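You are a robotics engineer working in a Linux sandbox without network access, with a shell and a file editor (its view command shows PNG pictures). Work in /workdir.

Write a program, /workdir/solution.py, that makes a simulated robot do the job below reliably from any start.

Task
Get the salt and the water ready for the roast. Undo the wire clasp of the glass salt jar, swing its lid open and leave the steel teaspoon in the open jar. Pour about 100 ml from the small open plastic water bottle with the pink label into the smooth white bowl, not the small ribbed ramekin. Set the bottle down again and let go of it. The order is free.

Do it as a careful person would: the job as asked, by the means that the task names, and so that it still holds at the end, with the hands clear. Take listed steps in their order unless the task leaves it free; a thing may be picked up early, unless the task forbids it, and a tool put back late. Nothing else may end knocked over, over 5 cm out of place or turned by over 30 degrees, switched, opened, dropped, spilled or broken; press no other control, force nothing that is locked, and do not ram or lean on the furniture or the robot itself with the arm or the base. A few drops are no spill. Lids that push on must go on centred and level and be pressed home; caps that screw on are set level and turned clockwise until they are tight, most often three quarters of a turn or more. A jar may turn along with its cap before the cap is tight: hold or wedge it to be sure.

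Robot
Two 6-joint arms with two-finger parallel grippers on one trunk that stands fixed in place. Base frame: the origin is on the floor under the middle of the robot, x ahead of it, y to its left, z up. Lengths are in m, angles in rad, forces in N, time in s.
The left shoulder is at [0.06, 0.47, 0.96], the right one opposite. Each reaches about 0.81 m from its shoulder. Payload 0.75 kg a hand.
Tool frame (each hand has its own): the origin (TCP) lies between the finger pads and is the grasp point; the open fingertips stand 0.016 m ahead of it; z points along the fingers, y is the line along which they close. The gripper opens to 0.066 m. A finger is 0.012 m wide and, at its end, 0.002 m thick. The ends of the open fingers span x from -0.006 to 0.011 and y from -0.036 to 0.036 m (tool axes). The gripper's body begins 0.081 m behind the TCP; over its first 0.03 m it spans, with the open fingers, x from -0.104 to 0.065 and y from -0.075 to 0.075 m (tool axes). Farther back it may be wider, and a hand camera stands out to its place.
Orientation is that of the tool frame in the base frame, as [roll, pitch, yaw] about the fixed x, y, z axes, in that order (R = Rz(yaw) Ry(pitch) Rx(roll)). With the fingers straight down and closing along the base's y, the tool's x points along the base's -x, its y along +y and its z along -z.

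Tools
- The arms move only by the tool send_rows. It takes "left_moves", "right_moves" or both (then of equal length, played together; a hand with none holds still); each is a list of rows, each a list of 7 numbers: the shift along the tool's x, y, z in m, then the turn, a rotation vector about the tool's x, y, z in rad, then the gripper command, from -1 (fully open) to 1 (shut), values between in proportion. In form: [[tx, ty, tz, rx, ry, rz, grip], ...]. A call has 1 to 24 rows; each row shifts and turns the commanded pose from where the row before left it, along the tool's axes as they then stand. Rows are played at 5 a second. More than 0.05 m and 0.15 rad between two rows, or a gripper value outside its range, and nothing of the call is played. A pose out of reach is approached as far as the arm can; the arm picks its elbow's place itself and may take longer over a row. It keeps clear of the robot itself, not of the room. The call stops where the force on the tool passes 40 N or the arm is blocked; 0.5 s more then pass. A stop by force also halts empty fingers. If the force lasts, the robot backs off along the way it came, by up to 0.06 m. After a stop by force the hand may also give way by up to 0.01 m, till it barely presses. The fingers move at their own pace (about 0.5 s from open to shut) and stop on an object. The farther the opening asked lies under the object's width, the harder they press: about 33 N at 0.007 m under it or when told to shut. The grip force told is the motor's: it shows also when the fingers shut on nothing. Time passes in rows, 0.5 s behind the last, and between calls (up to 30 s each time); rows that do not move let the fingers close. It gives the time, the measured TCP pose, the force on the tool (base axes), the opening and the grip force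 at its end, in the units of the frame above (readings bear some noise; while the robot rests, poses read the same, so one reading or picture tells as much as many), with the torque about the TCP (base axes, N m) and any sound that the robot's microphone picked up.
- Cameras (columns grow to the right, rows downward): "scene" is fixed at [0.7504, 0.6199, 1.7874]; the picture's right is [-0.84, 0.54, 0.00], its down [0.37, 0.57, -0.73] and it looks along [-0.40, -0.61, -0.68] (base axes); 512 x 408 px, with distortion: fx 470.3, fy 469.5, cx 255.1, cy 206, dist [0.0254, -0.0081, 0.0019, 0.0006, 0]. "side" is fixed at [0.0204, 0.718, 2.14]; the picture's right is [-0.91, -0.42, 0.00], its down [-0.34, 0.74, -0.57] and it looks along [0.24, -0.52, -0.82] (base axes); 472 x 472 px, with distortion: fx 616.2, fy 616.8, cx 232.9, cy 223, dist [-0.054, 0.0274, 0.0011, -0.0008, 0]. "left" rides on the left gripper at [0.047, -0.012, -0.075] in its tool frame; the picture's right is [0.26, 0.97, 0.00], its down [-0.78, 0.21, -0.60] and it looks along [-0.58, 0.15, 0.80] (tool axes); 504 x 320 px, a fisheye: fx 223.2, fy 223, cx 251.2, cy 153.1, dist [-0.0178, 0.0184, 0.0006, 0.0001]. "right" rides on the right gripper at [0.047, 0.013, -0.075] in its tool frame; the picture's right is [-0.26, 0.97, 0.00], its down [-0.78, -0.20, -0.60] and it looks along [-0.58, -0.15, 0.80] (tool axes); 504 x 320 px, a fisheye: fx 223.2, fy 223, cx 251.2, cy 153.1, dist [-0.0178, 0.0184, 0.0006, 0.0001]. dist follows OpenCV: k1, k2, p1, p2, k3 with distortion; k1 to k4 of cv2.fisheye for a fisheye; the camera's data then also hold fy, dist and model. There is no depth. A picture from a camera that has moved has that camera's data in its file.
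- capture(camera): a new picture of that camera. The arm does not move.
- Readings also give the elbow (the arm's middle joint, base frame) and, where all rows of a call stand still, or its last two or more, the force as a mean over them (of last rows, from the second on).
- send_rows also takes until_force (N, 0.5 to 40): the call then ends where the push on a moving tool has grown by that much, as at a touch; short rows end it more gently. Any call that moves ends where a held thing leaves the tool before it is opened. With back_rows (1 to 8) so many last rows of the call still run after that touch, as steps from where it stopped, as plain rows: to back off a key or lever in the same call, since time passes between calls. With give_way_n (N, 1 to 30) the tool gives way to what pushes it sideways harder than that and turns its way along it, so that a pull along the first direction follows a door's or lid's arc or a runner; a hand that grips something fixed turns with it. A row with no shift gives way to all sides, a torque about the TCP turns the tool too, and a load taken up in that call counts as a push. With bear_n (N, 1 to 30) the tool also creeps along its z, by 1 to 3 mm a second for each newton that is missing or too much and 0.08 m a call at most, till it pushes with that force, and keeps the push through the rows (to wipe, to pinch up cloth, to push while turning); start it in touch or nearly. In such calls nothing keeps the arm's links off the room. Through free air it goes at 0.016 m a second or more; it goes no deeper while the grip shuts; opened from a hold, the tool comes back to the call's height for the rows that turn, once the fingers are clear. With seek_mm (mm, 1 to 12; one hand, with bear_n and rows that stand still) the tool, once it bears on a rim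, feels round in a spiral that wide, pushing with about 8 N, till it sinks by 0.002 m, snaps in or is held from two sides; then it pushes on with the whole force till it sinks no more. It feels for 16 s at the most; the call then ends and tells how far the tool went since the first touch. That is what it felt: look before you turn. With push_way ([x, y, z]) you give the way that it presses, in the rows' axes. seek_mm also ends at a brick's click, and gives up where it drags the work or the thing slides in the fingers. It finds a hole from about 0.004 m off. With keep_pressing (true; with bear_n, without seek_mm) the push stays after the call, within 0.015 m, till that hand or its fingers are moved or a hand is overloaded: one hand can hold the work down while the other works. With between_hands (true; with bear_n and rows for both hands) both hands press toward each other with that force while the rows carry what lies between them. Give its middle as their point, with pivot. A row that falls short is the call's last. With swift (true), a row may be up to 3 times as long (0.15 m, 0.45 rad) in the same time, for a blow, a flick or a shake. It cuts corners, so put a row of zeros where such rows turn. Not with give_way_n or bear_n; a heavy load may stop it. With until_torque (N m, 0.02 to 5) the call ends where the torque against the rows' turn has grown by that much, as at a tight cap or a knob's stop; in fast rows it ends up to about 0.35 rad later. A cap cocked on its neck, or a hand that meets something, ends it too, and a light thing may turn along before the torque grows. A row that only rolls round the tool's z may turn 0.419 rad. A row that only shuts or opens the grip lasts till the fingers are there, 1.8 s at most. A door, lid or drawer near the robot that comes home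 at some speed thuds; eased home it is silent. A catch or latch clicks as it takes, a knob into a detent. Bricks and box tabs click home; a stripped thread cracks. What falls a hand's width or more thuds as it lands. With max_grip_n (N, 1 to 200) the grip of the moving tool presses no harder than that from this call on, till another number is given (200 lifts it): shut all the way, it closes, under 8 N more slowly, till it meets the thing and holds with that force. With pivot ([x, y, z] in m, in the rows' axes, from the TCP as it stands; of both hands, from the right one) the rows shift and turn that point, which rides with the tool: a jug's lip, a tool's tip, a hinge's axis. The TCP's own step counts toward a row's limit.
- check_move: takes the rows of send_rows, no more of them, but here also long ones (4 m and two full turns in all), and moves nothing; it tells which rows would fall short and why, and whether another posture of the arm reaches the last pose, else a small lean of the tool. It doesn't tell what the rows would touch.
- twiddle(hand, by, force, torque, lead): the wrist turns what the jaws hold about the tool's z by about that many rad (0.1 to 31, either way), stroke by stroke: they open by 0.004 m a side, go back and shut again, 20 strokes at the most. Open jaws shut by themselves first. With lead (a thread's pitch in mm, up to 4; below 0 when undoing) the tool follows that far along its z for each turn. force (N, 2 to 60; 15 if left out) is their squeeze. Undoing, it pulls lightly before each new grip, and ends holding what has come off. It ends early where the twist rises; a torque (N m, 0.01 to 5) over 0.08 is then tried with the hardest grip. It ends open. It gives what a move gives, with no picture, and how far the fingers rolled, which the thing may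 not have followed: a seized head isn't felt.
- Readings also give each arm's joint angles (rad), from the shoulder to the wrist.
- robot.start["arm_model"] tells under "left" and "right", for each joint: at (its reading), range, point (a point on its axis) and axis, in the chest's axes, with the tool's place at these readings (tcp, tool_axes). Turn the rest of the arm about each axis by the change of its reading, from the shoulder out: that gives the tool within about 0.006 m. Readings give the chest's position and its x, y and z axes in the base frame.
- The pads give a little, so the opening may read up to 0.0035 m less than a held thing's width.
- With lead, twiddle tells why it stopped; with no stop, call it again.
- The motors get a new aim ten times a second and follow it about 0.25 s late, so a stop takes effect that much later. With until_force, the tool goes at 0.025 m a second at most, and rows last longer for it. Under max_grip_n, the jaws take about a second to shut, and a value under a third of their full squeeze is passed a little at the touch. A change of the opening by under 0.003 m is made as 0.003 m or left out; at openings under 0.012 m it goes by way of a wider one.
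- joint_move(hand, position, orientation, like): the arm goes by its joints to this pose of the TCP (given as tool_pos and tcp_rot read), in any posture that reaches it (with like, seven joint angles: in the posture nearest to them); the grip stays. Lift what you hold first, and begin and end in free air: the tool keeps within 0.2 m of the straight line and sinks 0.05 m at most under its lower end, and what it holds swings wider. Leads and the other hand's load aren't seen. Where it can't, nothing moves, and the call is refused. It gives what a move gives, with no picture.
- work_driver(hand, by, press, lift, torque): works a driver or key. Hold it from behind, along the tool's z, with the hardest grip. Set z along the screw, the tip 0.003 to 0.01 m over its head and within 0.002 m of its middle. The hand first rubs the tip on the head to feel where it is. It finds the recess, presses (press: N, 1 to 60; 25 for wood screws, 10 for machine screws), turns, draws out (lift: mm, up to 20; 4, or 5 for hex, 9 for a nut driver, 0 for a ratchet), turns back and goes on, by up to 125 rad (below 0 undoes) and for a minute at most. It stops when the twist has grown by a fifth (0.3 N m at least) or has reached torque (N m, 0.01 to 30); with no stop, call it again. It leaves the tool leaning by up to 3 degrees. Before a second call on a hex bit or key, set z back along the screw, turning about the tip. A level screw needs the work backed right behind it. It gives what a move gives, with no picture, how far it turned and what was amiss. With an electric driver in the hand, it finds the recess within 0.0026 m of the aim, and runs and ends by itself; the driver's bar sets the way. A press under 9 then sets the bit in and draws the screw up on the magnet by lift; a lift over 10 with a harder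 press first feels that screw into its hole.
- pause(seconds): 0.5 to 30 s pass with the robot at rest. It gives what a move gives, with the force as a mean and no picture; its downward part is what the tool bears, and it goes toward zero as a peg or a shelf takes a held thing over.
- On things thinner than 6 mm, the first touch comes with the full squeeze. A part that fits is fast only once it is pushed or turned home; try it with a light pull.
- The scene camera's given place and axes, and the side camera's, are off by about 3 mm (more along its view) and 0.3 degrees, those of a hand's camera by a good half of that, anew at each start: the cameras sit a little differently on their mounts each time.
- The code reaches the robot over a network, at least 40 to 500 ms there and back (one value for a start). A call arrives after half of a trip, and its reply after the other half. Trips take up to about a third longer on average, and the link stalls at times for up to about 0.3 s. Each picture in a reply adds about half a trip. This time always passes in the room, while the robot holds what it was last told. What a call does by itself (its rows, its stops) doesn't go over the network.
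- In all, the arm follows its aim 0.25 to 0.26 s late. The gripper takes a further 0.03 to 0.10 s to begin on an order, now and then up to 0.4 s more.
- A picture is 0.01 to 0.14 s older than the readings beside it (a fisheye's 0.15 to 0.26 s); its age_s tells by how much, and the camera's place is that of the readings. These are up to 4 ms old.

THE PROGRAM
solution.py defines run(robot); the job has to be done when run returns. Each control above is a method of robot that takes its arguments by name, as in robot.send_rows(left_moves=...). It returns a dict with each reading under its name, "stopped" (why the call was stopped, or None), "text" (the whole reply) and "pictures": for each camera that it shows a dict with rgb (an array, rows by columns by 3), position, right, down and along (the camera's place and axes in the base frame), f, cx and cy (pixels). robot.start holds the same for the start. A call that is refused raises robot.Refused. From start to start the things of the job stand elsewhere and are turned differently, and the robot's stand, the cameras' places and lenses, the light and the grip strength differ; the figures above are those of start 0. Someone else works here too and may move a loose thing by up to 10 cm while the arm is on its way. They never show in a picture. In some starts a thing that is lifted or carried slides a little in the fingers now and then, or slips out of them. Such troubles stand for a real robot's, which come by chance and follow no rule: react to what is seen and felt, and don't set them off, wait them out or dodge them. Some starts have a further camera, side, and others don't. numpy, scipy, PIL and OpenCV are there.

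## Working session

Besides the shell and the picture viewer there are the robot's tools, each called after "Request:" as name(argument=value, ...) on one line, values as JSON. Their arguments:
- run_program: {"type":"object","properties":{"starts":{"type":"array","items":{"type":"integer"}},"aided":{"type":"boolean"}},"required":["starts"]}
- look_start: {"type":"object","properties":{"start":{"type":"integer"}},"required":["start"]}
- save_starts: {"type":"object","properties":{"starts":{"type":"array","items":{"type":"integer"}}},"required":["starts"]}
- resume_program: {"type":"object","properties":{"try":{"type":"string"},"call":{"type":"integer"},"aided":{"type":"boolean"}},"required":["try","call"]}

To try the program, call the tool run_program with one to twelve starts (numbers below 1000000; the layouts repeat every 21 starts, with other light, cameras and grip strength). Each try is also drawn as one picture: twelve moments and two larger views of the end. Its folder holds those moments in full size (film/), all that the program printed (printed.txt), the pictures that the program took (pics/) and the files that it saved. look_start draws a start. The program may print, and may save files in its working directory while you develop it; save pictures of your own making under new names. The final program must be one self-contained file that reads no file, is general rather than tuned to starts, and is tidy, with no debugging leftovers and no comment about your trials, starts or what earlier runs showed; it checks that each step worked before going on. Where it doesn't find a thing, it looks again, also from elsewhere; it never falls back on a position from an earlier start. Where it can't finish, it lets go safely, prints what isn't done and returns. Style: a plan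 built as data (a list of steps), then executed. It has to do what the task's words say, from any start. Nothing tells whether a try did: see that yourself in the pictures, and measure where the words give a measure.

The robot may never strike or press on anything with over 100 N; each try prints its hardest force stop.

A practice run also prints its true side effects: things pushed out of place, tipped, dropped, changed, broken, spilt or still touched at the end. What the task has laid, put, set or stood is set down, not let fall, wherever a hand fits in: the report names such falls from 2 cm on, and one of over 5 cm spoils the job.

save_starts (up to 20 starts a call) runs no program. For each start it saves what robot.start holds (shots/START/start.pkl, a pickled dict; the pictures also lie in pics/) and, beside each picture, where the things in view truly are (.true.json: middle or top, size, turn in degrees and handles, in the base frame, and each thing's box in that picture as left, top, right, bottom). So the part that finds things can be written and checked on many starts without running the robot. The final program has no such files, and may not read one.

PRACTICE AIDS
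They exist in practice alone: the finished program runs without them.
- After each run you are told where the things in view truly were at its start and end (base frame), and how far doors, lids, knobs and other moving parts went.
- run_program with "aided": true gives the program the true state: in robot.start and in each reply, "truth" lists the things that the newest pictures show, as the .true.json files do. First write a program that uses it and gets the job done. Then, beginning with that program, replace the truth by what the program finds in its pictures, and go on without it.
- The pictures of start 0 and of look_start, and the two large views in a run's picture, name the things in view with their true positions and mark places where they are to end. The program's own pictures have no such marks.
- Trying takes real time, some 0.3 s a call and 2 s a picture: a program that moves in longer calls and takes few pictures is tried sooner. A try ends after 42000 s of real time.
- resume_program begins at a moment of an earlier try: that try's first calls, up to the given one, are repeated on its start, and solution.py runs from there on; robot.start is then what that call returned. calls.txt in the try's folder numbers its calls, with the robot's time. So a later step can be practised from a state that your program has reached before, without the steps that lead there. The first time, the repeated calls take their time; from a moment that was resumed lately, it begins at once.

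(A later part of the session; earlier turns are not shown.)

Request:
run_program(starts=[422,426,427,433,434,435,436,437,438,439,440,441], aided=true)

```text
start 422: the program ran to its end; ended at 683 s after 552 calls; force stops 0; side effects: none; picture: runs/041_start422/film.png
truly, at the start (base frame, m): wire clasp middle [0.458, -0.066, 1.029], turned to 0.0 degrees (shut 0.0, open 150.0); salt jar lid middle [0.457, -0.123, 1.03], turned to -0.0 degrees (shut 0.0, open 125.0); teaspoon middle [0.374, -0.083, 0.897], turned 93.0 degrees; salt jar middle [0.457, -0.123, 0.954], turned 178.0 degrees; water bottle middle [0.463, 0.162, 0.971], turned 120.0 degrees; white bowl middle [0.681, -0.125, 0.925], turned 160.0 degrees; potato chunk middle [0.271, -0.449, 0.97], turned -120.0 degrees; rosemary sprig middle [0.369, -0.468, 0.973], turned -146.0 degrees; potato chunk middle [0.331, -0.418, 0.963], turned -29.0 degrees; red onion slice middle [0.327, -0.459, 0.952], turned 2.0 degrees; green pepper strip middle [0.287, -0.486, 0.951], turned -23.0 degrees; rosemary sprig middle [0.372, -0.428, 0.966], turned -92.0 degrees; green pepper strip middle [0.344, -0.481, 0.95], turned 172.0 degrees; white onion slice middle [0.333, -0.553, 0.959], turned -90.0 degrees; potato chunk middle [0.291, -0.434, 0.936], turned 79.0 degrees; tomato wedge middle [0.336, -0.455, 0.933], turned 176.0 degrees
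truly, at the end (base frame, m): wire clasp middle [0.458, -0.052, 0.981], turned to 145.0 degrees (shut 0.0, open 150.0); salt jar lid middle [0.451, -0.213, 1.063], turned to 125.0 degrees (shut 0.0, open 125.0); teaspoon middle [0.438, -0.11, 0.974], turned -57.0 degrees; salt jar middle [0.455, -0.122, 0.954], turned 178.0 degrees; water bottle middle [0.435, 0.096, 0.971], turned 99.0 degrees; white bowl middle [0.681, -0.125, 0.925], turned 160.0 degrees; potato chunk middle [0.271, -0.449, 0.97], turned -120.0 degrees; green pepper strip middle [0.287, -0.486, 0.951], turned -23.0 degrees; potato chunk middle [0.331, -0.418, 0.963], turned -29.0 degrees; red onion slice middle [0.327, -0.459, 0.952], turned 2.0 degrees; rosemary sprig middle [0.369, -0.468, 0.973], turned -146.0 degrees; potato chunk middle [0.291, -0.434, 0.936], turned 79.0 degrees; white onion slice middle [0.333, -0.553, 0.959], turned -90.0 degrees; tomato wedge middle [0.298, -0.472, 0.928], turned 149.0 degrees; green pepper strip middle [0.344, -0.481, 0.95], turned 172.0 degrees; potato chunk middle [0.313, -0.561, 0.953], turned 150.0 degrees
truly, parts that move: wire clasp turns from 0 (shut) to 150 (open) degrees: 0 at the start, 0 to 145 on the way, 145 at the end; salt jar lid turns from 0 (shut) to 125 (open) degrees: -0 at the start, -0 to 125 on the way, 125 at the end; cutlery drawer slides from 0 (shut) to 400 (open) mm: 0 at the start, 0 to 0 on the way, 0 at the end
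Poured 0 ml.

start 426: the program ran to its end; ended at 730 s after 535 calls; force stops 0; side effects: none; picture: runs/041_start426/film.png
truly, at the start (base frame, m): wire clasp middle [0.338, -0.046, 1.029], turned to 0.0 degrees (shut 0.0, open 150.0); salt jar lid middle [0.395, -0.042, 1.03], turned to -0.0 degrees (shut 0.0, open 125.0); teaspoon middle [0.364, 0.091, 0.897], turned 49.0 degrees; salt jar middle [0.395, -0.042, 0.954], turned -86.0 degrees; water bottle middle [0.563, 0.282, 0.971], turned 64.0 degrees; white bowl middle [0.639, 0.023, 0.925], turned 26.0 degrees; white onion slice middle [0.333, -0.453, 0.959], turned -90.0 degrees; rosemary sprig middle [0.368, -0.473, 0.968], turned 165.0 degrees; potato chunk middle [0.313, -0.461, 0.953], turned 150.0 degrees; red pepper strip middle [0.34, -0.48, 0.944], turned -9.0 degrees; tomato wedge middle [0.344, -0.537, 0.95], turned -65.0 degrees; rosemary sprig middle [0.369, -0.368, 0.973], turned -146.0 degrees; green pepper strip middle [0.287, -0.386, 0.951], turned -23.0 degrees; potato chunk middle [0.327, -0.428, 0.939], turned -179.0 degrees; rosemary sprig middle [0.395, -0.498, 0.95], turned 126.0 degrees; tomato wedge middle [0.384, -0.532, 0.949], turned -5.0 degrees
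truly, at the end (base frame, m): wire clasp middle [0.314, -0.043, 0.992], turned to 112.5 degrees (shut 0.0, open 150.0); salt jar lid middle [0.485, -0.036, 1.063], turned to 125.0 degrees (shut 0.0, open 125.0); teaspoon middle [0.395, -0.051, 0.98], turned 99.0 degrees; salt jar middle [0.394, -0.04, 0.954], turned -87.0 degrees; water bottle middle [0.562, 0.284, 0.971], turned 66.0 degrees; white bowl middle [0.639, 0.023, 0.925], turned 26.0 degrees; white onion slice middle [0.333, -0.453, 0.959], turned -90.0 degrees; potato chunk middle [0.271, -0.349, 0.97], turned -120.0 degrees; potato chunk middle [0.313, -0.461, 0.953], turned 150.0 degrees; green pepper strip middle [0.287, -0.386, 0.951], turned -23.0 degrees; rosemary sprig middle [0.368, -0.473, 0.968], turned 165.0 degrees; red pepper strip middle [0.34, -0.48, 0.944], turned -9.0 degrees; tomato wedge middle [0.344, -0.537, 0.95], turned -65.0 degrees; potato chunk middle [0.327, -0.428, 0.939], turned -179.0 degrees; pan handle middle [0.29, -0.477, 0.922], turned to -0.0 degrees (shut 0.0, open 95.0); potato chunk middle [0.291, -0.401, 0.93], turned 170.0 degrees
truly, parts that move: wire clasp turns from 0 (shut) to 150 (open) degrees: 0 at the start, 0 to 127.4 on the way, 112.5 at the end; salt jar lid turns from 0 (shut) to 125 (open) degrees: -0 at the start, -0 to 125 on the way, 125 at the end; pan handle turns from 0 (shut) to 95 (open) degrees: -0 at the start, -0 to -0 on the way, -0 at the end; cutlery drawer slides from 0 (shut) to 400 (open) mm: 0 at the start, 0 to 0 on the way, 0 at the end
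Poured 0 ml.
Trying to leave the teaspoon in the jar: the spoon does not show where it was seen.

start 427: the program ran to its end; ended at 510 s after 444 calls; force stops 0; side effects: none; picture: runs/041_start427/film.png
truly, at the start (base frame, m): wire clasp middle [0.46, -0.087, 1.029], turned to 0.0 degrees (shut 0.0, open 150.0); salt jar lid middle [0.411, -0.059, 1.03], turned to -0.0 degrees (shut 0.0, open 125.0); teaspoon middle [0.446, 0.123, 0.897], turned -56.0 degrees; salt jar middle [0.411, -0.059, 0.954], turned 60.0 degrees; water bottle middle [0.557, 0.284, 0.971], turned 64.0 degrees; white bowl middle [0.591, 0.03, 0.925], turned 87.0 degrees; white onion slice middle [0.333, -0.453, 0.959], turned -90.0 degrees; rosemary sprig middle [0.368, -0.473, 0.968], turned 165.0 degrees; potato chunk middle [0.313, -0.461, 0.953], turned 150.0 degrees; red pepper strip middle [0.34, -0.48, 0.944], turned -9.0 degrees; tomato wedge middle [0.344, -0.537, 0.95], turned -65.0 degrees; rosemary sprig middle [0.369, -0.368, 0.973], turned -146.0 degrees; green pepper strip middle [0.287, -0.386, 0.951], turned -23.0 degrees; potato chunk middle [0.327, -0.428, 0.939], turned -179.0 degrees; potato chunk middle [0.271, -0.349, 0.97], turned -120.0 degrees; rosemary sprig middle [0.395, -0.498, 0.95], turned 126.0 degrees
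truly, at the end (base frame, m): wire clasp middle [0.48, -0.101, 0.994], turned to 106.9 degrees (shut 0.0, open 150.0); salt jar lid middle [0.332, -0.013, 1.063], turned to 125.0 degrees (shut 0.0, open 125.0); teaspoon middle [0.415, -0.045, 0.971], turned -95.0 degrees; salt jar middle [0.41, -0.06, 0.954], turned 59.0 degrees; water bottle middle [0.557, 0.283, 0.971], turned 57.0 degrees; white bowl middle [0.591, 0.03, 0.925], turned 87.0 degrees; white onion slice middle [0.333, -0.453, 0.959], turned -90.0 degrees; potato chunk middle [0.271, -0.349, 0.97], turned -120.0 degrees; potato chunk middle [0.313, -0.461, 0.953], turned 150.0 degrees; green pepper strip middle [0.287, -0.386, 0.951], turned -23.0 degrees; rosemary sprig middle [0.368, -0.473, 0.968], turned 165.0 degrees; red pepper strip middle [0.34, -0.48, 0.944], turned -9.0 degrees; tomato wedge middle [0.344, -0.537, 0.95], turned -65.0 degrees; potato chunk middle [0.327, -0.428, 0.939], turned -179.0 degrees; pan handle middle [0.29, -0.477, 0.922], turned to -0.0 degrees (shut 0.0, open 95.0); potato chunk middle [0.291, -0.401, 0.93], turned 170.0 degrees
truly, parts that move: wire clasp turns from 0 (shut) to 150 (open) degrees: 0 at the start, 0 to 132 on the way, 106.9 at the end; salt jar lid turns from 0 (shut) to 125 (open) degrees: -0 at the start, -0 to 125 on the way, 125 at the end; pan handle turns from 0 (shut) to 95 (open) degrees: -0 at the start, -0 to -0 on the way, -0 at the end
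Poured 0 ml.

start 433: the program ran to its end; ended at 575 s after 519 calls; force stops 0; side effects: none; picture: runs/041_start433/film.png
truly, at the start (base frame, m): wire clasp middle [0.335, -0.138, 1.029], turned to 0.0 degrees (shut 0.0, open 150.0); salt jar lid middle [0.387, -0.161, 1.03], turned to -0.0 degrees (shut 0.0, open 125.0); teaspoon middle [0.489, 0.071, 0.897], turned -46.0 degrees; salt jar middle [0.387, -0.161, 0.954], turned -114.0 degrees; water bottle middle [0.594, 0.116, 0.971], turned -166.0 degrees; white bowl middle [0.687, -0.138, 0.925], turned -80.0 degrees; potato chunk middle [0.33, -0.418, 0.963], turned -29.0 degrees; rosemary sprig middle [0.371, -0.397, 0.959], turned 14.0 degrees; potato chunk middle [0.271, -0.449, 0.97], turned -120.0 degrees; rosemary sprig middle [0.372, -0.428, 0.966], turned -92.0 degrees; green pepper strip middle [0.414, -0.368, 0.939], turned 179.0 degrees; potato chunk middle [0.366, -0.397, 0.931], turned -54.0 degrees; potato chunk middle [0.404, -0.387, 0.939], turned 109.0 degrees; water bottle cap middle [0.45, 0.27, 0.898], turned 180.0 degrees; potato chunk middle [0.291, -0.434, 0.936], turned 79.0 degrees; rosemary sprig middle [0.497, -0.353, 0.966], turned 134.0 degrees
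truly, at the end (base frame, m): wire clasp middle [0.327, -0.132, 0.98], turned to 147.4 degrees (shut 0.0, open 150.0); salt jar lid middle [0.472, -0.2, 1.063], turned to 125.0 degrees (shut 0.0, open 125.0); teaspoon middle [0.372, -0.149, 0.975], turned -32.0 degrees; salt jar middle [0.39, -0.161, 0.954], turned -115.0 degrees; water bottle middle [0.39, -0.001, 0.971], turned 156.0 degrees; white bowl middle [0.687, -0.138, 0.925], turned -80.0 degrees; potato chunk middle [0.271, -0.449, 0.97], turned -120.0 degrees; green pepper strip middle [0.287, -0.486, 0.951], turned -23.0 degrees; potato chunk middle [0.33, -0.418, 0.963], turned -29.0 degrees; red onion slice middle [0.327, -0.459, 0.952], turned 2.0 degrees; rosemary sprig middle [0.369, -0.468, 0.973], turned -146.0 degrees; potato chunk middle [0.291, -0.434, 0.936], turned 79.0 degrees; white onion slice middle [0.333, -0.553, 0.959], turned -90.0 degrees; potato chunk middle [0.313, -0.561, 0.953], turned 150.0 degrees; green pepper strip middle [0.344, -0.481, 0.95], turned 172.0 degrees; tomato wedge middle [0.298, -0.472, 0.928], turned 149.0 degrees
truly, parts that move: wire clasp turns from 0 (shut) to 150 (open) degrees: 0 at the start, 0 to 147.4 on the way, 147.4 at the end; salt jar lid turns from 0 (shut) to 125 (open) degrees: -0 at the start, -0 to 125 on the way, 125 at the end; cutlery drawer slides from 0 (shut) to 400 (open) mm: 0 at the start, 0 to 0 on the way, 0 at the end
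Poured 0 ml.

start 434: the program ran to its end; ended at 496 s after 428 calls; force stops 0; side effects: none; picture: runs/041_start434/film.png
truly, at the start (base frame, m): wire clasp middle [0.307, -0.011, 1.029], turned to 0.0 degrees (shut 0.0, open 150.0); salt jar lid middle [0.364, -0.006, 1.03], turned to -0.0 degrees (shut 0.0, open 125.0); teaspoon middle [0.398, 0.177, 0.897], turned -92.0 degrees; salt jar middle [0.364, -0.006, 0.954], turned -85.0 degrees; water bottle middle [0.48, 0.31, 0.971], turned 119.0 degrees; white bowl middle [0.592, 0.062, 0.925], turned 12.0 degrees; rosemary sprig middle [0.318, -0.423, 0.968], turned 165.0 degrees; tomato wedge middle [0.294, -0.487, 0.95], turned -65.0 degrees; tomato wedge middle [0.334, -0.482, 0.949], turned -5.0 degrees; white onion slice middle [0.283, -0.403, 0.959], turned -90.0 degrees; rosemary sprig middle [0.345, -0.448, 0.95], turned 126.0 degrees; red pepper strip middle [0.29, -0.43, 0.944], turned -9.0 degrees; potato chunk middle [0.263, -0.411, 0.953], turned 150.0 degrees; rosemary sprig middle [0.384, -0.479, 0.953], turned -64.0 degrees; potato chunk middle [0.289, -0.461, 0.929], turned -5.0 degrees; potato chunk middle [0.341, -0.52, 0.937], turned -99.0 degrees
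truly, at the end (base frame, m): wire clasp middle [0.293, -0.006, 0.982], turned to 138.9 degrees (shut 0.0, open 150.0); salt jar lid middle [0.457, 0.0, 1.063], turned to 125.0 degrees (shut 0.0, open 125.0); teaspoon middle [0.373, -0.009, 0.98], turned 144.0 degrees; salt jar middle [0.366, -0.003, 0.954], turned -88.0 degrees; water bottle middle [0.477, 0.312, 0.971], turned 119.0 degrees; white bowl middle [0.592, 0.062, 0.925], turned 12.0 degrees; white onion slice middle [0.283, -0.403, 0.959], turned -90.0 degrees; rosemary sprig middle [0.318, -0.423, 0.968], turned 165.0 degrees; tomato wedge middle [0.294, -0.487, 0.95], turned -65.0 degrees; potato chunk middle [0.263, -0.411, 0.953], turned 150.0 degrees; red pepper strip middle [0.29, -0.43, 0.944], turned -9.0 degrees; tomato wedge middle [0.334, -0.482, 0.949], turned -5.0 degrees; potato chunk middle [0.289, -0.461, 0.929], turned -5.0 degrees; green pepper strip middle [0.237, -0.336, 0.951], turned -23.0 degrees; pan handle middle [0.24, -0.427, 0.922], turned to -0.0 degrees (shut 0.0, open 95.0); rosemary sprig middle [0.345, -0.448, 0.95], turned 126.0 degrees
truly, parts that move: wire clasp turns from 0 (shut) to 150 (open) degrees: 0 at the start, 0 to 138.9 on the way, 138.9 at the end; salt jar lid turns from 0 (shut) to 125 (open) degrees: -0 at the start, -0 to 125 on the way, 125 at the end; pan handle turns from 0 (shut) to 95 (open) degrees: -0 at the start, -0 to -0 on the way, -0 at the end; cutlery drawer slides from 0 (shut) to 400 (open) mm: 0 at the start, 0 to 0 on the way, 0 at the end
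Poured 0 ml.

start 435: the program ran to its end; ended at 605 s after 504 calls; force stops 0; side effects: none; picture: runs/041_start435/film.png
truly, at the start (base frame, m): wire clasp middle [0.41, 0.116, 1.029], turned to 0.0 degrees (shut 0.0, open 150.0); salt jar lid middle [0.353, 0.118, 1.03], turned to -0.0 degrees (shut 0.0, open 125.0); teaspoon middle [0.488, 0.26, 0.897], turned 65.0 degrees; salt jar middle [0.353, 0.118, 0.954], turned 88.0 degrees; water bottle middle [0.382, 0.274, 0.971], turned 71.0 degrees; white bowl middle [0.69, 0.175, 0.925], turned -156.0 degrees; tomato wedge middle [0.294, -0.387, 0.95], turned -65.0 degrees; tomato wedge middle [0.334, -0.382, 0.949], turned -5.0 degrees; potato chunk middle [0.341, -0.42, 0.937], turned -99.0 degrees; tomato wedge middle [0.314, -0.417, 0.926], turned -69.0 degrees; rosemary sprig middle [0.384, -0.379, 0.953], turned -64.0 degrees; rosemary sprig middle [0.318, -0.323, 0.968], turned 165.0 degrees; rosemary sprig middle [0.345, -0.348, 0.95], turned 126.0 degrees; red onion slice middle [0.335, -0.383, 0.927], turned 84.0 degrees; potato chunk middle [0.289, -0.361, 0.929], turned -5.0 degrees; potato chunk middle [0.377, -0.415, 0.925], turned -124.0 degrees
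truly, at the end (base frame, m): wire clasp middle [0.42, 0.122, 0.98], turned to 146.4 degrees (shut 0.0, open 150.0); salt jar lid middle [0.259, 0.119, 1.063], turned to 125.0 degrees (shut 0.0, open 125.0); teaspoon middle [0.343, 0.114, 0.978], turned 36.0 degrees; salt jar middle [0.351, 0.121, 0.954], turned 91.0 degrees; water bottle middle [0.381, 0.275, 0.971], turned 71.0 degrees; white bowl middle [0.69, 0.175, 0.925], turned -156.0 degrees; tomato wedge middle [0.294, -0.387, 0.95], turned -65.0 degrees; tomato wedge middle [0.334, -0.382, 0.949], turned -5.0 degrees; tomato wedge middle [0.314, -0.417, 0.926], turned -69.0 degrees; rosemary sprig middle [0.318, -0.323, 0.968], turned 165.0 degrees; potato chunk middle [0.341, -0.42, 0.937], turned -99.0 degrees; potato chunk middle [0.289, -0.361, 0.929], turned -5.0 degrees; red pepper strip middle [0.29, -0.33, 0.944], turned -9.0 degrees; white onion slice middle [0.283, -0.303, 0.959], turned -90.0 degrees; potato chunk middle [0.263, -0.311, 0.953], turned 150.0 degrees; rosemary sprig middle [0.345, -0.348, 0.95], turned 126.0 degrees
truly, parts that move: wire clasp turns from 0 (shut) to 150 (open) degrees: 0 at the start, 0 to 146.4 on the way, 146.4 at the end; salt jar lid turns from 0 (shut) to 125 (open) degrees: -0 at the start, -0 to 125 on the way, 125 at the end; cutlery drawer slides from 0 (shut) to 400 (open) mm: 0 at the start, 0 to 0 on the way, 0 at the end
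Poured 0 ml.
Trying to leave the teaspoon in the jar: the left hand was stopped on its way: stopped in row 6 (left hand): the held thing left the tool; the commanded pose is now the measured one.

start 436: the program ran to its end; ended at 629 s after 501 calls; force stops 0; side effects: none; picture: runs/041_start436/film.png
truly, at the start (base frame, m): wire clasp middle [0.405, -0.185, 1.029], turned to 0.0 degrees (shut 0.0, open 150.0); salt jar lid middle [0.45, -0.22, 1.03], turned to -0.0 degrees (shut 0.0, open 125.0); teaspoon middle [0.438, 0.031, 0.897], turned 175.0 degrees; salt jar middle [0.45, -0.22, 0.954], turned -128.0 degrees; water bottle middle [0.569, 0.055, 0.971], turned 111.0 degrees; white bowl middle [0.623, -0.176, 0.925], turned 94.0 degrees; rosemary sprig middle [0.371, -0.447, 0.959], turned 14.0 degrees; potato chunk middle [0.33, -0.468, 0.963], turned -29.0 degrees; green pepper strip middle [0.414, -0.418, 0.939], turned 179.0 degrees; potato chunk middle [0.271, -0.499, 0.97], turned -120.0 degrees; potato chunk middle [0.366, -0.447, 0.931], turned -54.0 degrees; rosemary sprig middle [0.372, -0.478, 0.966], turned -92.0 degrees; potato chunk middle [0.404, -0.437, 0.939], turned 109.0 degrees; rosemary sprig middle [0.497, -0.403, 0.966], turned 134.0 degrees; potato chunk middle [0.291, -0.484, 0.936], turned 79.0 degrees; potato chunk middle [0.326, -0.468, 0.93], turned 132.0 degrees
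truly, at the end (base frame, m): wire clasp middle [0.394, -0.176, 0.982], turned to 141.2 degrees (shut 0.0, open 150.0); salt jar lid middle [0.522, -0.277, 1.063], turned to 125.0 degrees (shut 0.0, open 125.0); teaspoon middle [0.461, -0.224, 0.98], turned 163.0 degrees; salt jar middle [0.45, -0.22, 0.954], turned -128.0 degrees; water bottle middle [0.391, 0.139, 0.971], turned 117.0 degrees; white bowl middle [0.623, -0.176, 0.925], turned 94.0 degrees; potato chunk middle [0.271, -0.499, 0.97], turned -120.0 degrees; potato chunk middle [0.33, -0.468, 0.963], turned -29.0 degrees; green pepper strip middle [0.287, -0.536, 0.951], turned -23.0 degrees; potato chunk middle [0.291, -0.484, 0.936], turned 79.0 degrees; red onion slice middle [0.327, -0.509, 0.952], turned 2.0 degrees; rosemary sprig middle [0.369, -0.518, 0.973], turned -146.0 degrees; rosemary sprig middle [0.372, -0.478, 0.966], turned -92.0 degrees; tomato wedge middle [0.298, -0.522, 0.928], turned 149.0 degrees; green pepper strip middle [0.344, -0.531, 0.95], turned 172.0 degrees; rosemary sprig middle [0.371, -0.447, 0.959], turned 14.0 degrees
truly, parts that move: wire clasp turns from 0 (shut) to 150 (open) degrees: 0 at the start, 0 to 141.2 on the way, 141.2 at the end; salt jar lid turns from 0 (shut) to 125 (open) degrees: -0 at the start, -0 to 125 on the way, 125 at the end; cutlery drawer slides from 0 (shut) to 400 (open) mm: 0 at the start, 0 to 0 on the way, 0 at the end
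Poured 0 ml.

start 437: the program ran to its end; ended at 900 s after 631 calls; force stops 3, the hardest at 56 N; side effects: none; picture: runs/041_start437/film.png
truly, at the start (base frame, m): wire clasp middle [0.484, 0.074, 1.029], turned to 0.0 degrees (shut 0.0, open 150.0); salt jar lid middle [0.427, 0.07, 1.03], turned to -0.0 degrees (shut 0.0, open 125.0); teaspoon middle [0.343, 0.206, 0.897], turned 148.0 degrees; salt jar middle [0.427, 0.07, 0.954], turned 94.0 degrees; water bottle middle [0.486, 0.315, 0.971], turned 180.0 degrees; white bowl middle [0.6, 0.15, 0.925], turned 106.0 degrees; tomato wedge middle [0.294, -0.387, 0.95], turned -65.0 degrees; tomato wedge middle [0.334, -0.382, 0.949], turned -5.0 degrees; potato chunk middle [0.341, -0.42, 0.937], turned -99.0 degrees; tomato wedge middle [0.314, -0.417, 0.926], turned -69.0 degrees; rosemary sprig middle [0.384, -0.379, 0.953], turned -64.0 degrees; rosemary sprig middle [0.318, -0.323, 0.968], turned 165.0 degrees; rosemary sprig middle [0.345, -0.348, 0.95], turned 126.0 degrees; red onion slice middle [0.335, -0.383, 0.927], turned 84.0 degrees; potato chunk middle [0.289, -0.361, 0.929], turned -5.0 degrees; potato chunk middle [0.377, -0.415, 0.925], turned -124.0 degrees
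truly, at the end (base frame, m): wire clasp middle [0.495, 0.088, 0.982], turned to 142.2 degrees (shut 0.0, open 150.0); salt jar lid middle [0.335, 0.057, 1.063], turned to 125.0 degrees (shut 0.0, open 125.0); teaspoon middle [0.414, 0.056, 0.975], turned 51.0 degrees; salt jar middle [0.425, 0.075, 0.954], turned 101.0 degrees; water bottle middle [0.483, 0.313, 0.971], turned -159.0 degrees; white bowl middle [0.6, 0.15, 0.925], turned 106.0 degrees; tomato wedge middle [0.294, -0.387, 0.95], turned -65.0 degrees; tomato wedge middle [0.334, -0.382, 0.949], turned -5.0 degrees; tomato wedge middle [0.314, -0.417, 0.926], turned -69.0 degrees; potato chunk middle [0.341, -0.42, 0.937], turned -99.0 degrees; rosemary sprig middle [0.318, -0.323, 0.968], turned 165.0 degrees; potato chunk middle [0.289, -0.361, 0.929], turned -5.0 degrees; red pepper strip middle [0.29, -0.33, 0.944], turned -9.0 degrees; white onion slice middle [0.283, -0.303, 0.959], turned -90.0 degrees; potato chunk middle [0.263, -0.311, 0.953], turned 150.0 degrees; rosemary sprig middle [0.345, -0.348, 0.95], turned 126.0 degrees
truly, parts that move: wire clasp turns from 0 (shut) to 150 (open) degrees: 0 at the start, 0 to 142.2 on the way, 142.2 at the end; salt jar lid turns from 0 (shut) to 125 (open) degrees: -0 at the start, -0 to 125 on the way, 125 at the end; cutlery drawer slides from 0 (shut) to 400 (open) mm: 0 at the start, 0 to 0 on the way, 0 at the end
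Poured 0 ml.
Trying to leave the teaspoon in the jar: the left hand was stopped on its way: stopped in row 7 (left hand): the held thing left the tool; the commanded pose is now the measured one.
Trying to leave the teaspoon in the jar: the left hand was stopped on its way: stopped in row 8 (left hand): the held thing left the tool; the commanded pose is now the measured one.
Trying to leave the teaspoon in the jar: the left hand was stopped on its way: stopped in row 8 (left hand): the held thing left the tool; the commanded pose is now the measured one.

start 438: the program ran to its end; ended at 666 s after 490 calls; force stops 0; side effects: none; picture: runs/041_start438/film.png
truly, at the start (base frame, m): wire clasp middle [0.441, -0.116, 1.029], turned to 0.0 degrees (shut 0.0, open 150.0); salt jar lid middle [0.384, -0.119, 1.03], turned to -0.0 degrees (shut 0.0, open 125.0); teaspoon middle [0.405, 0.003, 0.897], turned -31.0 degrees; salt jar middle [0.384, -0.119, 0.954], turned 93.0 degrees; water bottle middle [0.586, 0.169, 0.971], turned 152.0 degrees; white bowl middle [0.671, -0.158, 0.925], turned 90.0 degrees; potato chunk middle [0.33, -0.418, 0.963], turned -29.0 degrees; rosemary sprig middle [0.371, -0.397, 0.959], turned 14.0 degrees; green pepper strip middle [0.414, -0.368, 0.939], turned 179.0 degrees; potato chunk middle [0.271, -0.449, 0.97], turned -120.0 degrees; rosemary sprig middle [0.372, -0.428, 0.966], turned -92.0 degrees; potato chunk middle [0.366, -0.397, 0.931], turned -54.0 degrees; potato chunk middle [0.404, -0.387, 0.939], turned 109.0 degrees; water bottle cap middle [0.45, 0.27, 0.898], turned 180.0 degrees; rosemary sprig middle [0.497, -0.353, 0.966], turned 134.0 degrees; potato chunk middle [0.291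, -0.434, 0.936], turned 79.0 degrees
truly, at the end (base frame, m): wire clasp middle [0.453, -0.12, 0.981], turned to 144.9 degrees (shut 0.0, open 150.0); salt jar lid middle [0.292, -0.125, 1.063], turned to 125.0 degrees (shut 0.0, open 125.0); teaspoon middle [0.385, -0.124, 0.966], turned 66.0 degrees; salt jar middle [0.383, -0.122, 0.954], turned 92.0 degrees; water bottle middle [0.386, 0.138, 0.971], turned 168.0 degrees; white bowl middle [0.671, -0.158, 0.925], turned 90.0 degrees; potato chunk middle [0.271, -0.449, 0.97], turned -120.0 degrees; green pepper strip middle [0.287, -0.486, 0.951], turned -23.0 degrees; potato chunk middle [0.33, -0.418, 0.963], turned -29.0 degrees; red onion slice middle [0.327, -0.459, 0.952], turned 2.0 degrees; rosemary sprig middle [0.369, -0.468, 0.973], turned -146.0 degrees; potato chunk middle [0.291, -0.434, 0.936], turned 79.0 degrees; white onion slice middle [0.333, -0.553, 0.959], turned -90.0 degrees; green pepper strip middle [0.344, -0.481, 0.95], turned 172.0 degrees; tomato wedge middle [0.298, -0.472, 0.928], turned 149.0 degrees; potato chunk middle [0.313, -0.561, 0.953], turned 150.0 degrees
truly, parts that move: wire clasp turns from 0 (shut) to 150 (open) degrees: 0 at the start, 0 to 144.9 on the way, 144.9 at the end; salt jar lid turns from 0 (shut) to 125 (open) degrees: -0 at the start, -0 to 125 on the way, 125 at the end; cutlery drawer slides from 0 (shut) to 400 (open) mm: 0 at the start, 0 to 0 on the way, 0 at the end
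Poured 0 ml.
Trying to leave the teaspoon in the jar: the right arm was stopped on its way: stopped (right hand): the held thing left the tool; the commanded pose is now the measured one.

start 439: the program ran to its end; ended at 594 s after 444 calls; force stops 0; side effects: none; picture: runs/041_start439/film.png
truly, at the start (base frame, m): wire clasp middle [0.663, -0.097, 1.029], turned to 0.0 degrees (shut 0.0, open 150.0); salt jar lid middle [0.606, -0.093, 1.03], turned to -0.0 degrees (shut 0.0, open 125.0); teaspoon middle [0.406, -0.009, 0.897], turned 94.0 degrees; salt jar middle [0.606, -0.093, 0.954], turned 86.0 degrees; water bottle middle [0.507, 0.272, 0.971], turned -89.0 degrees; white bowl middle [0.629, 0.056, 0.925], turned 175.0 degrees; white onion slice middle [0.333, -0.453, 0.959], turned -90.0 degrees; rosemary sprig middle [0.368, -0.473, 0.968], turned 165.0 degrees; potato chunk middle [0.313, -0.461, 0.953], turned 150.0 degrees; red pepper strip middle [0.34, -0.48, 0.944], turned -9.0 degrees; tomato wedge middle [0.344, -0.537, 0.95], turned -65.0 degrees; rosemary sprig middle [0.369, -0.368, 0.973], turned -146.0 degrees; green pepper strip middle [0.287, -0.386, 0.951], turned -23.0 degrees; potato chunk middle [0.327, -0.428, 0.939], turned -179.0 degrees; rosemary sprig middle [0.395, -0.498, 0.95], turned 126.0 degrees; tomato wedge middle [0.384, -0.532, 0.949], turned -5.0 degrees
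truly, at the end (base frame, m): wire clasp middle [0.679, -0.132, 1.015], turned to 60.1 degrees (shut 0.0, open 150.0); salt jar lid middle [0.517, -0.077, 1.063], turned to 125.0 degrees (shut 0.0, open 125.0); teaspoon middle [0.599, -0.094, 0.978], turned -56.0 degrees; salt jar middle [0.604, -0.106, 0.954], turned 71.0 degrees; water bottle middle [0.507, 0.271, 0.971], turned -68.0 degrees; white bowl middle [0.629, 0.056, 0.925], turned 175.0 degrees; white onion slice middle [0.333, -0.453, 0.959], turned -90.0 degrees; potato chunk middle [0.271, -0.349, 0.97], turned -120.0 degrees; potato chunk middle [0.313, -0.461, 0.953], turned 150.0 degrees; green pepper strip middle [0.287, -0.386, 0.951], turned -23.0 degrees; rosemary sprig middle [0.368, -0.473, 0.968], turned 165.0 degrees; red pepper strip middle [0.34, -0.48, 0.944], turned -9.0 degrees; tomato wedge middle [0.344, -0.537, 0.95], turned -65.0 degrees; potato chunk middle [0.327, -0.428, 0.939], turned -179.0 degrees; pan handle middle [0.29, -0.477, 0.922], turned to -0.0 degrees (shut 0.0, open 95.0); potato chunk middle [0.291, -0.401, 0.93], turned 170.0 degrees
truly, parts that move: wire clasp turns from 0 (shut) to 150 (open) degrees: 0 at the start, 0 to 60.1 on the way, 60.1 at the end; salt jar lid turns from 0 (shut) to 125 (open) degrees: -0 at the start, -0 to 125 on the way, 125 at the end; pan handle turns from 0 (shut) to 95 (open) degrees: -0 at the start, -0 to -0 on the way, -0 at the end; cutlery drawer slides from 0 (shut) to 400 (open) mm: 0 at the start, 0 to 0 on the way, 0 at the end
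Poured 0 ml.

start 440: the program ran to its end; ended at 590 s after 455 calls; force stops 0; side effects: none; picture: runs/041_start440/film.png
truly, at the start (base frame, m): wire clasp middle [0.309, -0.083, 1.029], turned to 0.0 degrees (shut 0.0, open 150.0); salt jar lid middle [0.331, -0.03, 1.03], turned to -0.0 degrees (shut 0.0, open 125.0); teaspoon middle [0.424, 0.15, 0.897], turned -15.0 degrees; salt jar middle [0.331, -0.03, 0.954], turned -22.0 degrees; water bottle middle [0.349, 0.297, 0.971], turned -175.0 degrees; white bowl middle [0.647, 0.04, 0.925], turned -92.0 degrees; rosemary sprig middle [0.318, -0.423, 0.968], turned 165.0 degrees; tomato wedge middle [0.294, -0.487, 0.95], turned -65.0 degrees; tomato wedge middle [0.334, -0.482, 0.949], turned -5.0 degrees; white onion slice middle [0.283, -0.403, 0.959], turned -90.0 degrees; rosemary sprig middle [0.345, -0.448, 0.95], turned 126.0 degrees; red pepper strip middle [0.29, -0.43, 0.944], turned -9.0 degrees; potato chunk middle [0.263, -0.411, 0.953], turned 150.0 degrees; rosemary sprig middle [0.384, -0.479, 0.953], turned -64.0 degrees; potato chunk middle [0.289, -0.461, 0.929], turned -5.0 degrees; potato chunk middle [0.341, -0.52, 0.937], turned -99.0 degrees
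truly, at the end (base frame, m): wire clasp middle [0.307, -0.094, 0.981], turned to 145.0 degrees (shut 0.0, open 150.0); salt jar lid middle [0.366, 0.056, 1.063], turned to 125.0 degrees (shut 0.0, open 125.0); teaspoon middle [0.354, -0.028, 0.982], turned -176.0 degrees; salt jar middle [0.332, -0.028, 0.954], turned -21.0 degrees; water bottle middle [0.348, 0.297, 0.971], turned -175.0 degrees; white bowl middle [0.649, 0.043, 0.925], turned -94.0 degrees; rosemary sprig middle [0.318, -0.423, 0.968], turned 165.0 degrees; white onion slice middle [0.283, -0.403, 0.959], turned -90.0 degrees; tomato wedge middle [0.294, -0.487, 0.95], turned -65.0 degrees; potato chunk middle [0.263, -0.411, 0.953], turned 150.0 degrees; red pepper strip middle [0.29, -0.43, 0.944], turned -9.0 degrees; tomato wedge middle [0.334, -0.482, 0.949], turned -5.0 degrees; potato chunk middle [0.289, -0.461, 0.929], turned -5.0 degrees; rosemary sprig middle [0.345, -0.448, 0.95], turned 126.0 degrees; green pepper strip middle [0.237, -0.336, 0.951], turned -23.0 degrees; potato chunk middle [0.277, -0.378, 0.939], turned -179.0 degrees
truly, parts that move: wire clasp turns from 0 (shut) to 150 (open) degrees: 0 at the start, 0 to 145 on the way, 145 at the end; salt jar lid turns from 0 (shut) to 125 (open) degrees: -0 at the start, -0 to 125 on the way, 125 at the end; pan handle turns from 0 (shut) to 95 (open) degrees: -0 at the start, -0 to -0 on the way, -0 at the end; cutlery drawer slides from 0 (shut) to 400 (open) mm: 0 at the start, 0 to 0 on the way, 0 at the end
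Poured 0 ml.

start 441: the program ran to its end; ended at 521 s after 416 calls; force stops 0; side effects: none; picture: runs/041_start441/film.png
truly, at the start (base frame, m): wire clasp middle [0.324, -0.158, 1.029], turned to 0.0 degrees (shut 0.0, open 150.0); salt jar lid middle [0.381, -0.154, 1.03], turned to -0.0 degrees (shut 0.0, open 125.0); teaspoon middle [0.372, 0.078, 0.897], turned 45.0 degrees; salt jar middle [0.381, -0.154, 0.954], turned -86.0 degrees; water bottle middle [0.371, 0.182, 0.971], turned 89.0 degrees; white bowl middle [0.687, -0.089, 0.925], turned -69.0 degrees; potato chunk middle [0.271, -0.449, 0.97], turned -120.0 degrees; rosemary sprig middle [0.369, -0.468, 0.973], turned -146.0 degrees; potato chunk middle [0.331, -0.418, 0.963], turned -29.0 degrees; red onion slice middle [0.327, -0.459, 0.952], turned 2.0 degrees; green pepper strip middle [0.287, -0.486, 0.951], turned -23.0 degrees; rosemary sprig middle [0.372, -0.428, 0.966], turned -92.0 degrees; green pepper strip middle [0.344, -0.481, 0.95], turned 172.0 degrees; white onion slice middle [0.333, -0.553, 0.959], turned -90.0 degrees; potato chunk middle [0.291, -0.434, 0.936], turned 79.0 degrees; rosemary sprig middle [0.371, -0.397, 0.959], turned 14.0 degrees
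truly, at the end (base frame, m): wire clasp middle [0.311, -0.155, 0.982], turned to 142.3 degrees (shut 0.0, open 150.0); salt jar lid middle [0.473, -0.149, 1.063], turned to 125.0 degrees (shut 0.0, open 125.0); teaspoon middle [0.396, -0.156, 0.98], turned 168.0 degrees; salt jar middle [0.382, -0.152, 0.954], turned -88.0 degrees; water bottle middle [0.486, -0.002, 0.971], turned 31.0 degrees; white bowl middle [0.687, -0.089, 0.925], turned -69.0 degrees; potato chunk middle [0.271, -0.449, 0.97], turned -120.0 degrees; green pepper strip middle [0.287, -0.486, 0.951], turned -23.0 degrees; potato chunk middle [0.331, -0.418, 0.963], turned -29.0 degrees; red onion slice middle [0.327, -0.459, 0.952], turned 2.0 degrees; potato chunk middle [0.291, -0.434, 0.936], turned 79.0 degrees; rosemary sprig middle [0.369, -0.468, 0.973], turned -146.0 degrees; white onion slice middle [0.333, -0.553, 0.959], turned -90.0 degrees; tomato wedge middle [0.298, -0.472, 0.928], turned 149.0 degrees; potato chunk middle [0.313, -0.561, 0.953], turned 150.0 degrees; green pepper strip middle [0.344, -0.481, 0.95], turned 172.0 degrees
truly, parts that move: wire clasp turns from 0 (shut) to 150 (open) degrees: 0 at the start, 0 to 142.3 on the way, 142.3 at the end; salt jar lid turns from 0 (shut) to 125 (open) degrees: -0 at the start, -0 to 125 on the way, 125 at the end; cutlery drawer slides from 0 (shut) to 400 (open) mm: 0 at the start, 0 to 0 on the way, 0 at the end
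Poured 0 ml.
```

```bash
cd /workdir; cp final.py solution.py; for s in 437 435 438; do echo == $s; sed -n '/spoon plan/,$p' runs/041_start$s/notes.txt | grep -v "locate\|STEP\|TROUBLE\| lid \|touch down" | sed 's/: the force on the tool passed its limit a/ FORCE/; s/the commanded pose.*(\[/([/' | cut -c1-135; done
```

```text
== 437
344 v81 t452 spoon plan left left [0.38 0.4 0.89 4.712]
357 v85 t484 pinch 0.386 [-20 0 180] -0.031
367 v86 t498 spoon at hand [0.3458 0.2085 0.882 2.6] 0.315 [0.0003 -0.0013 -0.0025 -0.0175]
375 v86 t511 down [-0.0011 -0.0013 0.0046] (0.600 0.800 15.800)
376 v86 t512    truth spoon [0.341 0.204 0.897 145 0]
376 v86 t512 narrow [-0.0028 -0.0037 0.0051] (8.100 -10.900 -1.300) 12.300
377 v86 t514 gap 7.300
378 v86 t517    truth spoon [0.345 0.198 0.897 147 13]
378 v86 t517    STOP stopped in row 7 (left hand): the held thing left the tool; the comman ([-0.78 0.031 1.902 0.091 0.836 -0.264] [-2
392 v90 t534 spoon plan left left [0.41 0.43 0.89 0.7854]
404 v94 t565 pinch 0.419 [-30 0 0] -0.031
411 v95 t574 spoon at hand [0.3449 0.2025 0.8858 2.628] 0.425 [0.0005 -0.002 -0.0002 0.01]
420 v95 t587 down [0.0008 0.001 0.0017] (-2.600 1.200 12.900)
421 v95 t589 narrow [0.0003 -0.0001 0.0018] (-1.300 1.000 12.700) 12.800
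422 v95 t591 gap 6.600
423 v95 t594    truth spoon [0.372 0.198 0.898 130 176]
423 v95 t594    STOP stopped in row 8 (left hand): the held thing left the tool; the comman ([-0.827 -0.059 2.059 0.243 0.628 2.691] [-
448 v105 t626 spoon plan left left [0.38 0.4 0.89 4.712]
459 v109 t656 pinch 0.483 [-20 0 0] -0.031
468 v110 t669 spoon at hand [0.3698 0.2048 0.8778 2.266] 0.410 [-0.0045 0.0018 -0.005 -0.0275]
476 v110 t681 down [0.0005 -0.001 0.009] (-6.300 7.200 31.600)
477 v110 t683 narrow [-0.0024 -0.0039 0.0088] (-23.500 19.000 19.300) 14.300
478 v110 t685    truth spoon [0.37 0.193 0.898 128 176]
478 v110 t685 gap 6.800
479 v110 t688    truth spoon [0.38 0.19 0.898 131 176]
479 v110 t688    STOP stopped in row 8 (left hand): the held thing left the tool; the comman ([-0.696 0.087 1.854 -0.105 0.841 -2.882] 
492 v114 t703 spoon plan left left [0.41 0.43 0.89 0.7854]
503 v118 t732 pinch 0.503 [-30 0 0] -0.031
509 v119 t739 spoon at hand [0.3772 0.1952 0.876 2.281] 0.453 [-0.0027 0.0025 -0.007 -0.0175]
519 v119 t754 down [0.0012 -0.0003 0.0106] (-13.000 13.400 33.200)
520 v119 t754    STOP stopped in row 1 (left hand) FORCE ([-0.693 0.122 2.066 -0.262 0.389 -2.731] [-4 1.8 -0.4 -0.09 -0.21 0])
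520 v119 t754 narrow [-0.0007 -0.0021 0.0115] (-4.000 1.800 -0.400) 18.700
521 v119 t757 gap 6.800
522 v119 t759    truth spoon [0.378 0.19 0.929 130 165]
523 v119 t760    truth spoon [0.379 0.188 0.934 130 165]
524 v119 t761    truth spoon [0.402 0.261 1.031 109 161]
526 v119 t764    truth spoon [0.419 0.351 1.008 78 173]
527 v119 t766    truth spoon [0.412 0.421 0.999 44 171]
529 v119 t768    truth spoon [0.413 0.423 0.949 45 166]
531 v119 t771    truth spoon [0.414 0.424 0.902 44 173]
532 v119 t773    truth spoon [0.414 0.423 0.898 44 177]
572 v129 t818 pinch 0.129 [20 0 0] -0.031
576 v130 t824 spoon at hand [0.4123 0.4333 0.8742 0.7679] 0.372 [0.0057 0.0082 -0.009 -0.0525]
583 v130 t835    STOP stopped in row 3 (left hand) FORCE ([-0.37 -0.037 2.194 0.412 0.831 -1.374] [-1.8 -1 8 -0.2 0.03 -0.02])
584 v130 t836    STOP stopped in row 3 (left hand) FORCE ([-0.377 -0.038 2.197 0.421 0.822 -1.384] [-2.8 0.3 0.3 -0.04 0.15 0.1])
584 v130 t836 down [0.0017 -0.0017 0.0126] (-2.800 0.300 0.300)
585 v130 t838 narrow [0.0024 -0.0012 0.0116] (-12.100 3.800 2.600) 12.800
586 v130 t840 gap 6.400
587 v130 t842    truth spoon [0.412 0.425 0.942 44 176]
588 v130 t844    truth spoon [0.413 0.301 1.127 64 143]
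589 v130 t845    truth spoon [0.413 0.3 1.129 64 142]
590 v130 t846    truth spoon [0.395 0.142 1.116 96 134]
592 v131 t847 jar before spoon ([0.4257 0.0786 1.032] 0.561) [0.4257 0.0784 1.034]
592 v131 t847 stand 0.111 (0.838 0.401 -0.349 0.016)
593 v131 t849    truth spoon [0.386 0.107 1.152 72 121]
595 v131 t852    truth spoon [0.411 0.056 1.11 45 109]
597 v131 t854    truth spoon [0.41 0.056 1.112 45 109]
598 v131 t857    truth spoon [0.419 0.065 1.012 45 109]
599 v131 t859    truth spoon [0.421 0.066 0.989 44 109]
599 v131 t859 in [0.0001 -0.0011 0.0043] (3.700 -2.000 9.800)
600 v131 t862    truth spoon [0.417 0.054 0.98 57 122]
600 v131 t862    truth jar [0.425 0.075 0.954 101 0]
602 v131 t865 back off to open
607 v131 t873    truth spoon [0.417 0.054 0.978 56 122]
619 v133 t886    truth spoon [0.415 0.056 0.976 52 121]
628 v135 t895 leaning 0.615 ([0.4261 0.0808 1.034] 0.521) [0.4257 0.0784 1.034]
631 v135 t900 cpu 118.949
== 435
336 v81 t386 spoon plan left None None
355 v85 t419 pinch 1.220 [20 10 0] -0.031
358 v86 t428 spoon at hand [0.4893 0.2615 0.8908 1.151] 0.506 [-0.0003 0.0015 -0.0022 0.01]
370 v86 t445 down [-0.0005 -0.0007 0.002] (3.700 -3.900 10.900)
371 v86 t447 narrow [0.0008 -0.0009 0.0009] (13.900 -10.300 18.000) 11.900
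372 v86 t449 gap 6.500
373 v86 t451    truth spoon [0.489 0.255 0.897 65 18]
373 v86 t451    STOP stopped in row 6 (left hand): the held thing left the tool; the comman ([-0.623 0.637 1.028 0.253 1.735 -1.712] [9
400 v90 t479 spoon plan left None None
445 v100 t528 pinch 0.998 [20 0 0] -0.031
448 v101 t535 spoon at hand [0.4913 0.2555 0.8912 1.088] 0.445 [0.001 0.0015 0.0005 -0.0375]
460 v101 t551 down [0.0011 0.0008 0.0001] (11.000 -8.600 15.000)
461 v101 t552 narrow [0.0012 0.0006 0.0002] (-17.300 11.500 1.600) 12.200
462 v101 t554 gap 6.500
463 v101 t557    truth spoon [0.489 0.255 0.954 66 19]
464 v101 t558    truth spoon [0.4 0.24 1.148 62 23]
466 v101 t560    truth spoon [0.351 0.192 1.119 65 37]
468 v102 t561 jar before spoon ([0.3499 0.1204 1.038] 0.600) [0.3493 0.1205 1.039]
468 v102 t561 stand 0.131 (0.419 0.401 -0.349 0.016)
469 v102 t563    truth spoon [0.323 0.159 1.143 49 51]
471 v102 t565    truth spoon [0.332 0.113 1.107 33 68]
474 v102 t568    truth spoon [0.331 0.112 1.11 32 69]
475 v102 t569    truth spoon [0.333 0.112 1.108 33 69]
477 v102 t573    truth spoon [0.342 0.117 1.008 31 68]
478 v102 t576    truth spoon [0.344 0.117 0.984 32 68]
478 v102 t576 in [0.0004 -0.0015 0.0034] (6.000 -1.700 10.500)
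479 v102 t578    truth spoon [0.339 0.114 0.982 35 59]
479 v102 t578    truth jar [0.35 0.122 0.955 91 1]
480 v102 t580 back off to open
481 v102 t582    truth spoon [0.341 0.113 0.981 37 59]
492 v104 t593    truth spoon [0.342 0.113 0.979 36 59]
501 v106 t601 leaning 0.475 ([0.3495 0.1211 1.039] 0.534) [0.3493 0.1205 1.039]
504 v106 t605 cpu 65.159
== 438
404 v91 t537 spoon plan right None None
424 v94 t567 pinch 1.893 [40 10 0] -0.031
438 v95 t586 spoon at hand [0.4038 0.0033 0.8905 5.74] 0.389 [-0.0062 0.0002 0.002 -0.025]
448 v95 t602 down [0.0007 0.0008 -0.0014] (-0.400 5.300 9.500)
449 v95 t604 narrow [0.0008 0.0011 -0.0025] (-3.800 1.500 9.600) 13.000
450 v95 t606 gap 6.900
451 v95 t608    truth spoon [0.405 0.003 0.956 -33 1]
452 v95 t610    truth spoon [0.403 -0.002 1.041 -32 7]
453 v95 t611    truth spoon [0.403 -0.002 1.043 -32 8]
454 v95 t613    truth spoon [0.48 -0.117 1.258 -56 48]
455 v95 t615    truth spoon [0.384 -0.157 1.452 -151 97]
456 v95 t617    truth spoon [0.225 -0.098 1.494 158 137]
457 v95 t619    truth spoon [0.161 -0.013 1.372 135 136]
458 v95 t621    truth spoon [0.247 -0.022 1.197 83 95]
459 v95 t623    truth spoon [0.401 -0.176 1.113 -30 48]
461 v96 t624 jar before spoon ([0.3854 -0.1246 1.031] 0.641) [0.387 -0.1218 1.036]
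461 v96 t624 stand 0.231 (4.189 0.401 -0.349 0.016)
462 v96 t626    truth spoon [0.405 -0.023 1.248 114 99]
463 v96 t628    truth spoon [0.467 -0.04 1.426 116 157]
463 v96 t628    REFUSED joint_move it found no way there; nothing moved
464 v96 t632    truth spoon [0.576 -0.164 1.413 4 83]
465 v96 t634    truth spoon [0.546 -0.202 1.231 -41 38]
466 v96 t636    truth spoon [0.334 -0.163 1.151 -130 105]
468 v96 t639    truth spoon [0.385 -0.125 0.967 65 132]
468 v96 t639    STOP stopped (right hand): the held thing left the tool; ([0.661 0.283 0.967 0.4 1.593 2.581] [14.6 12.3 9.4 0.13 -0.25
468 v96 t639     heard: thud
486 v100 t660 leaning 0.514 ([0.3868 -0.1219 1.036] 0.516) [0.387 -0.1218 1.036]
489 v100 t665 cpu 46.076
```

```bash
cd /workdir; cmp final.py solution.py && echo same; wc -l solution.py; python3 -m py_compile solution.py && echo ok; grep -nE "open\(|pickle|truth|imwrite|\.save\(|np\.load|start [0-9]|run 0" solution.py | head -20; sed -n 1,30p solution.py | cut -c1-160
```

```text
same
2372 solution.py
ok
933:def is_open(views, place):
2018:    (study_lid if is_open(views, job.places["jar"]) else study_clasp)(job, views)
"""Open the salt jar, stand the teaspoon in it and pour 100 ml of water into the white bowl."""
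import collections
import functools
import itertools

import cv2
import numpy as np
from scipy import ndimage
from scipy.optimize import least_squares
from scipy.sparse.csgraph import dijkstra
from scipy.spatial.transform import Rotation

# ---------------------------------------------------------------- geometry

UP = np.array([0.0, 0.0, 1.0])
TABLE = 0.89


def unit(v):
    v = np.asarray(v, float)
    return v / np.linalg.norm(v, axis=-1, keepdims=True)


def rot(vector):
    return Rotation.from_rotvec(vector).as_matrix()


def rotvec(matrix):
    return Rotation.from_matrix(matrix).as_rotvec()
```

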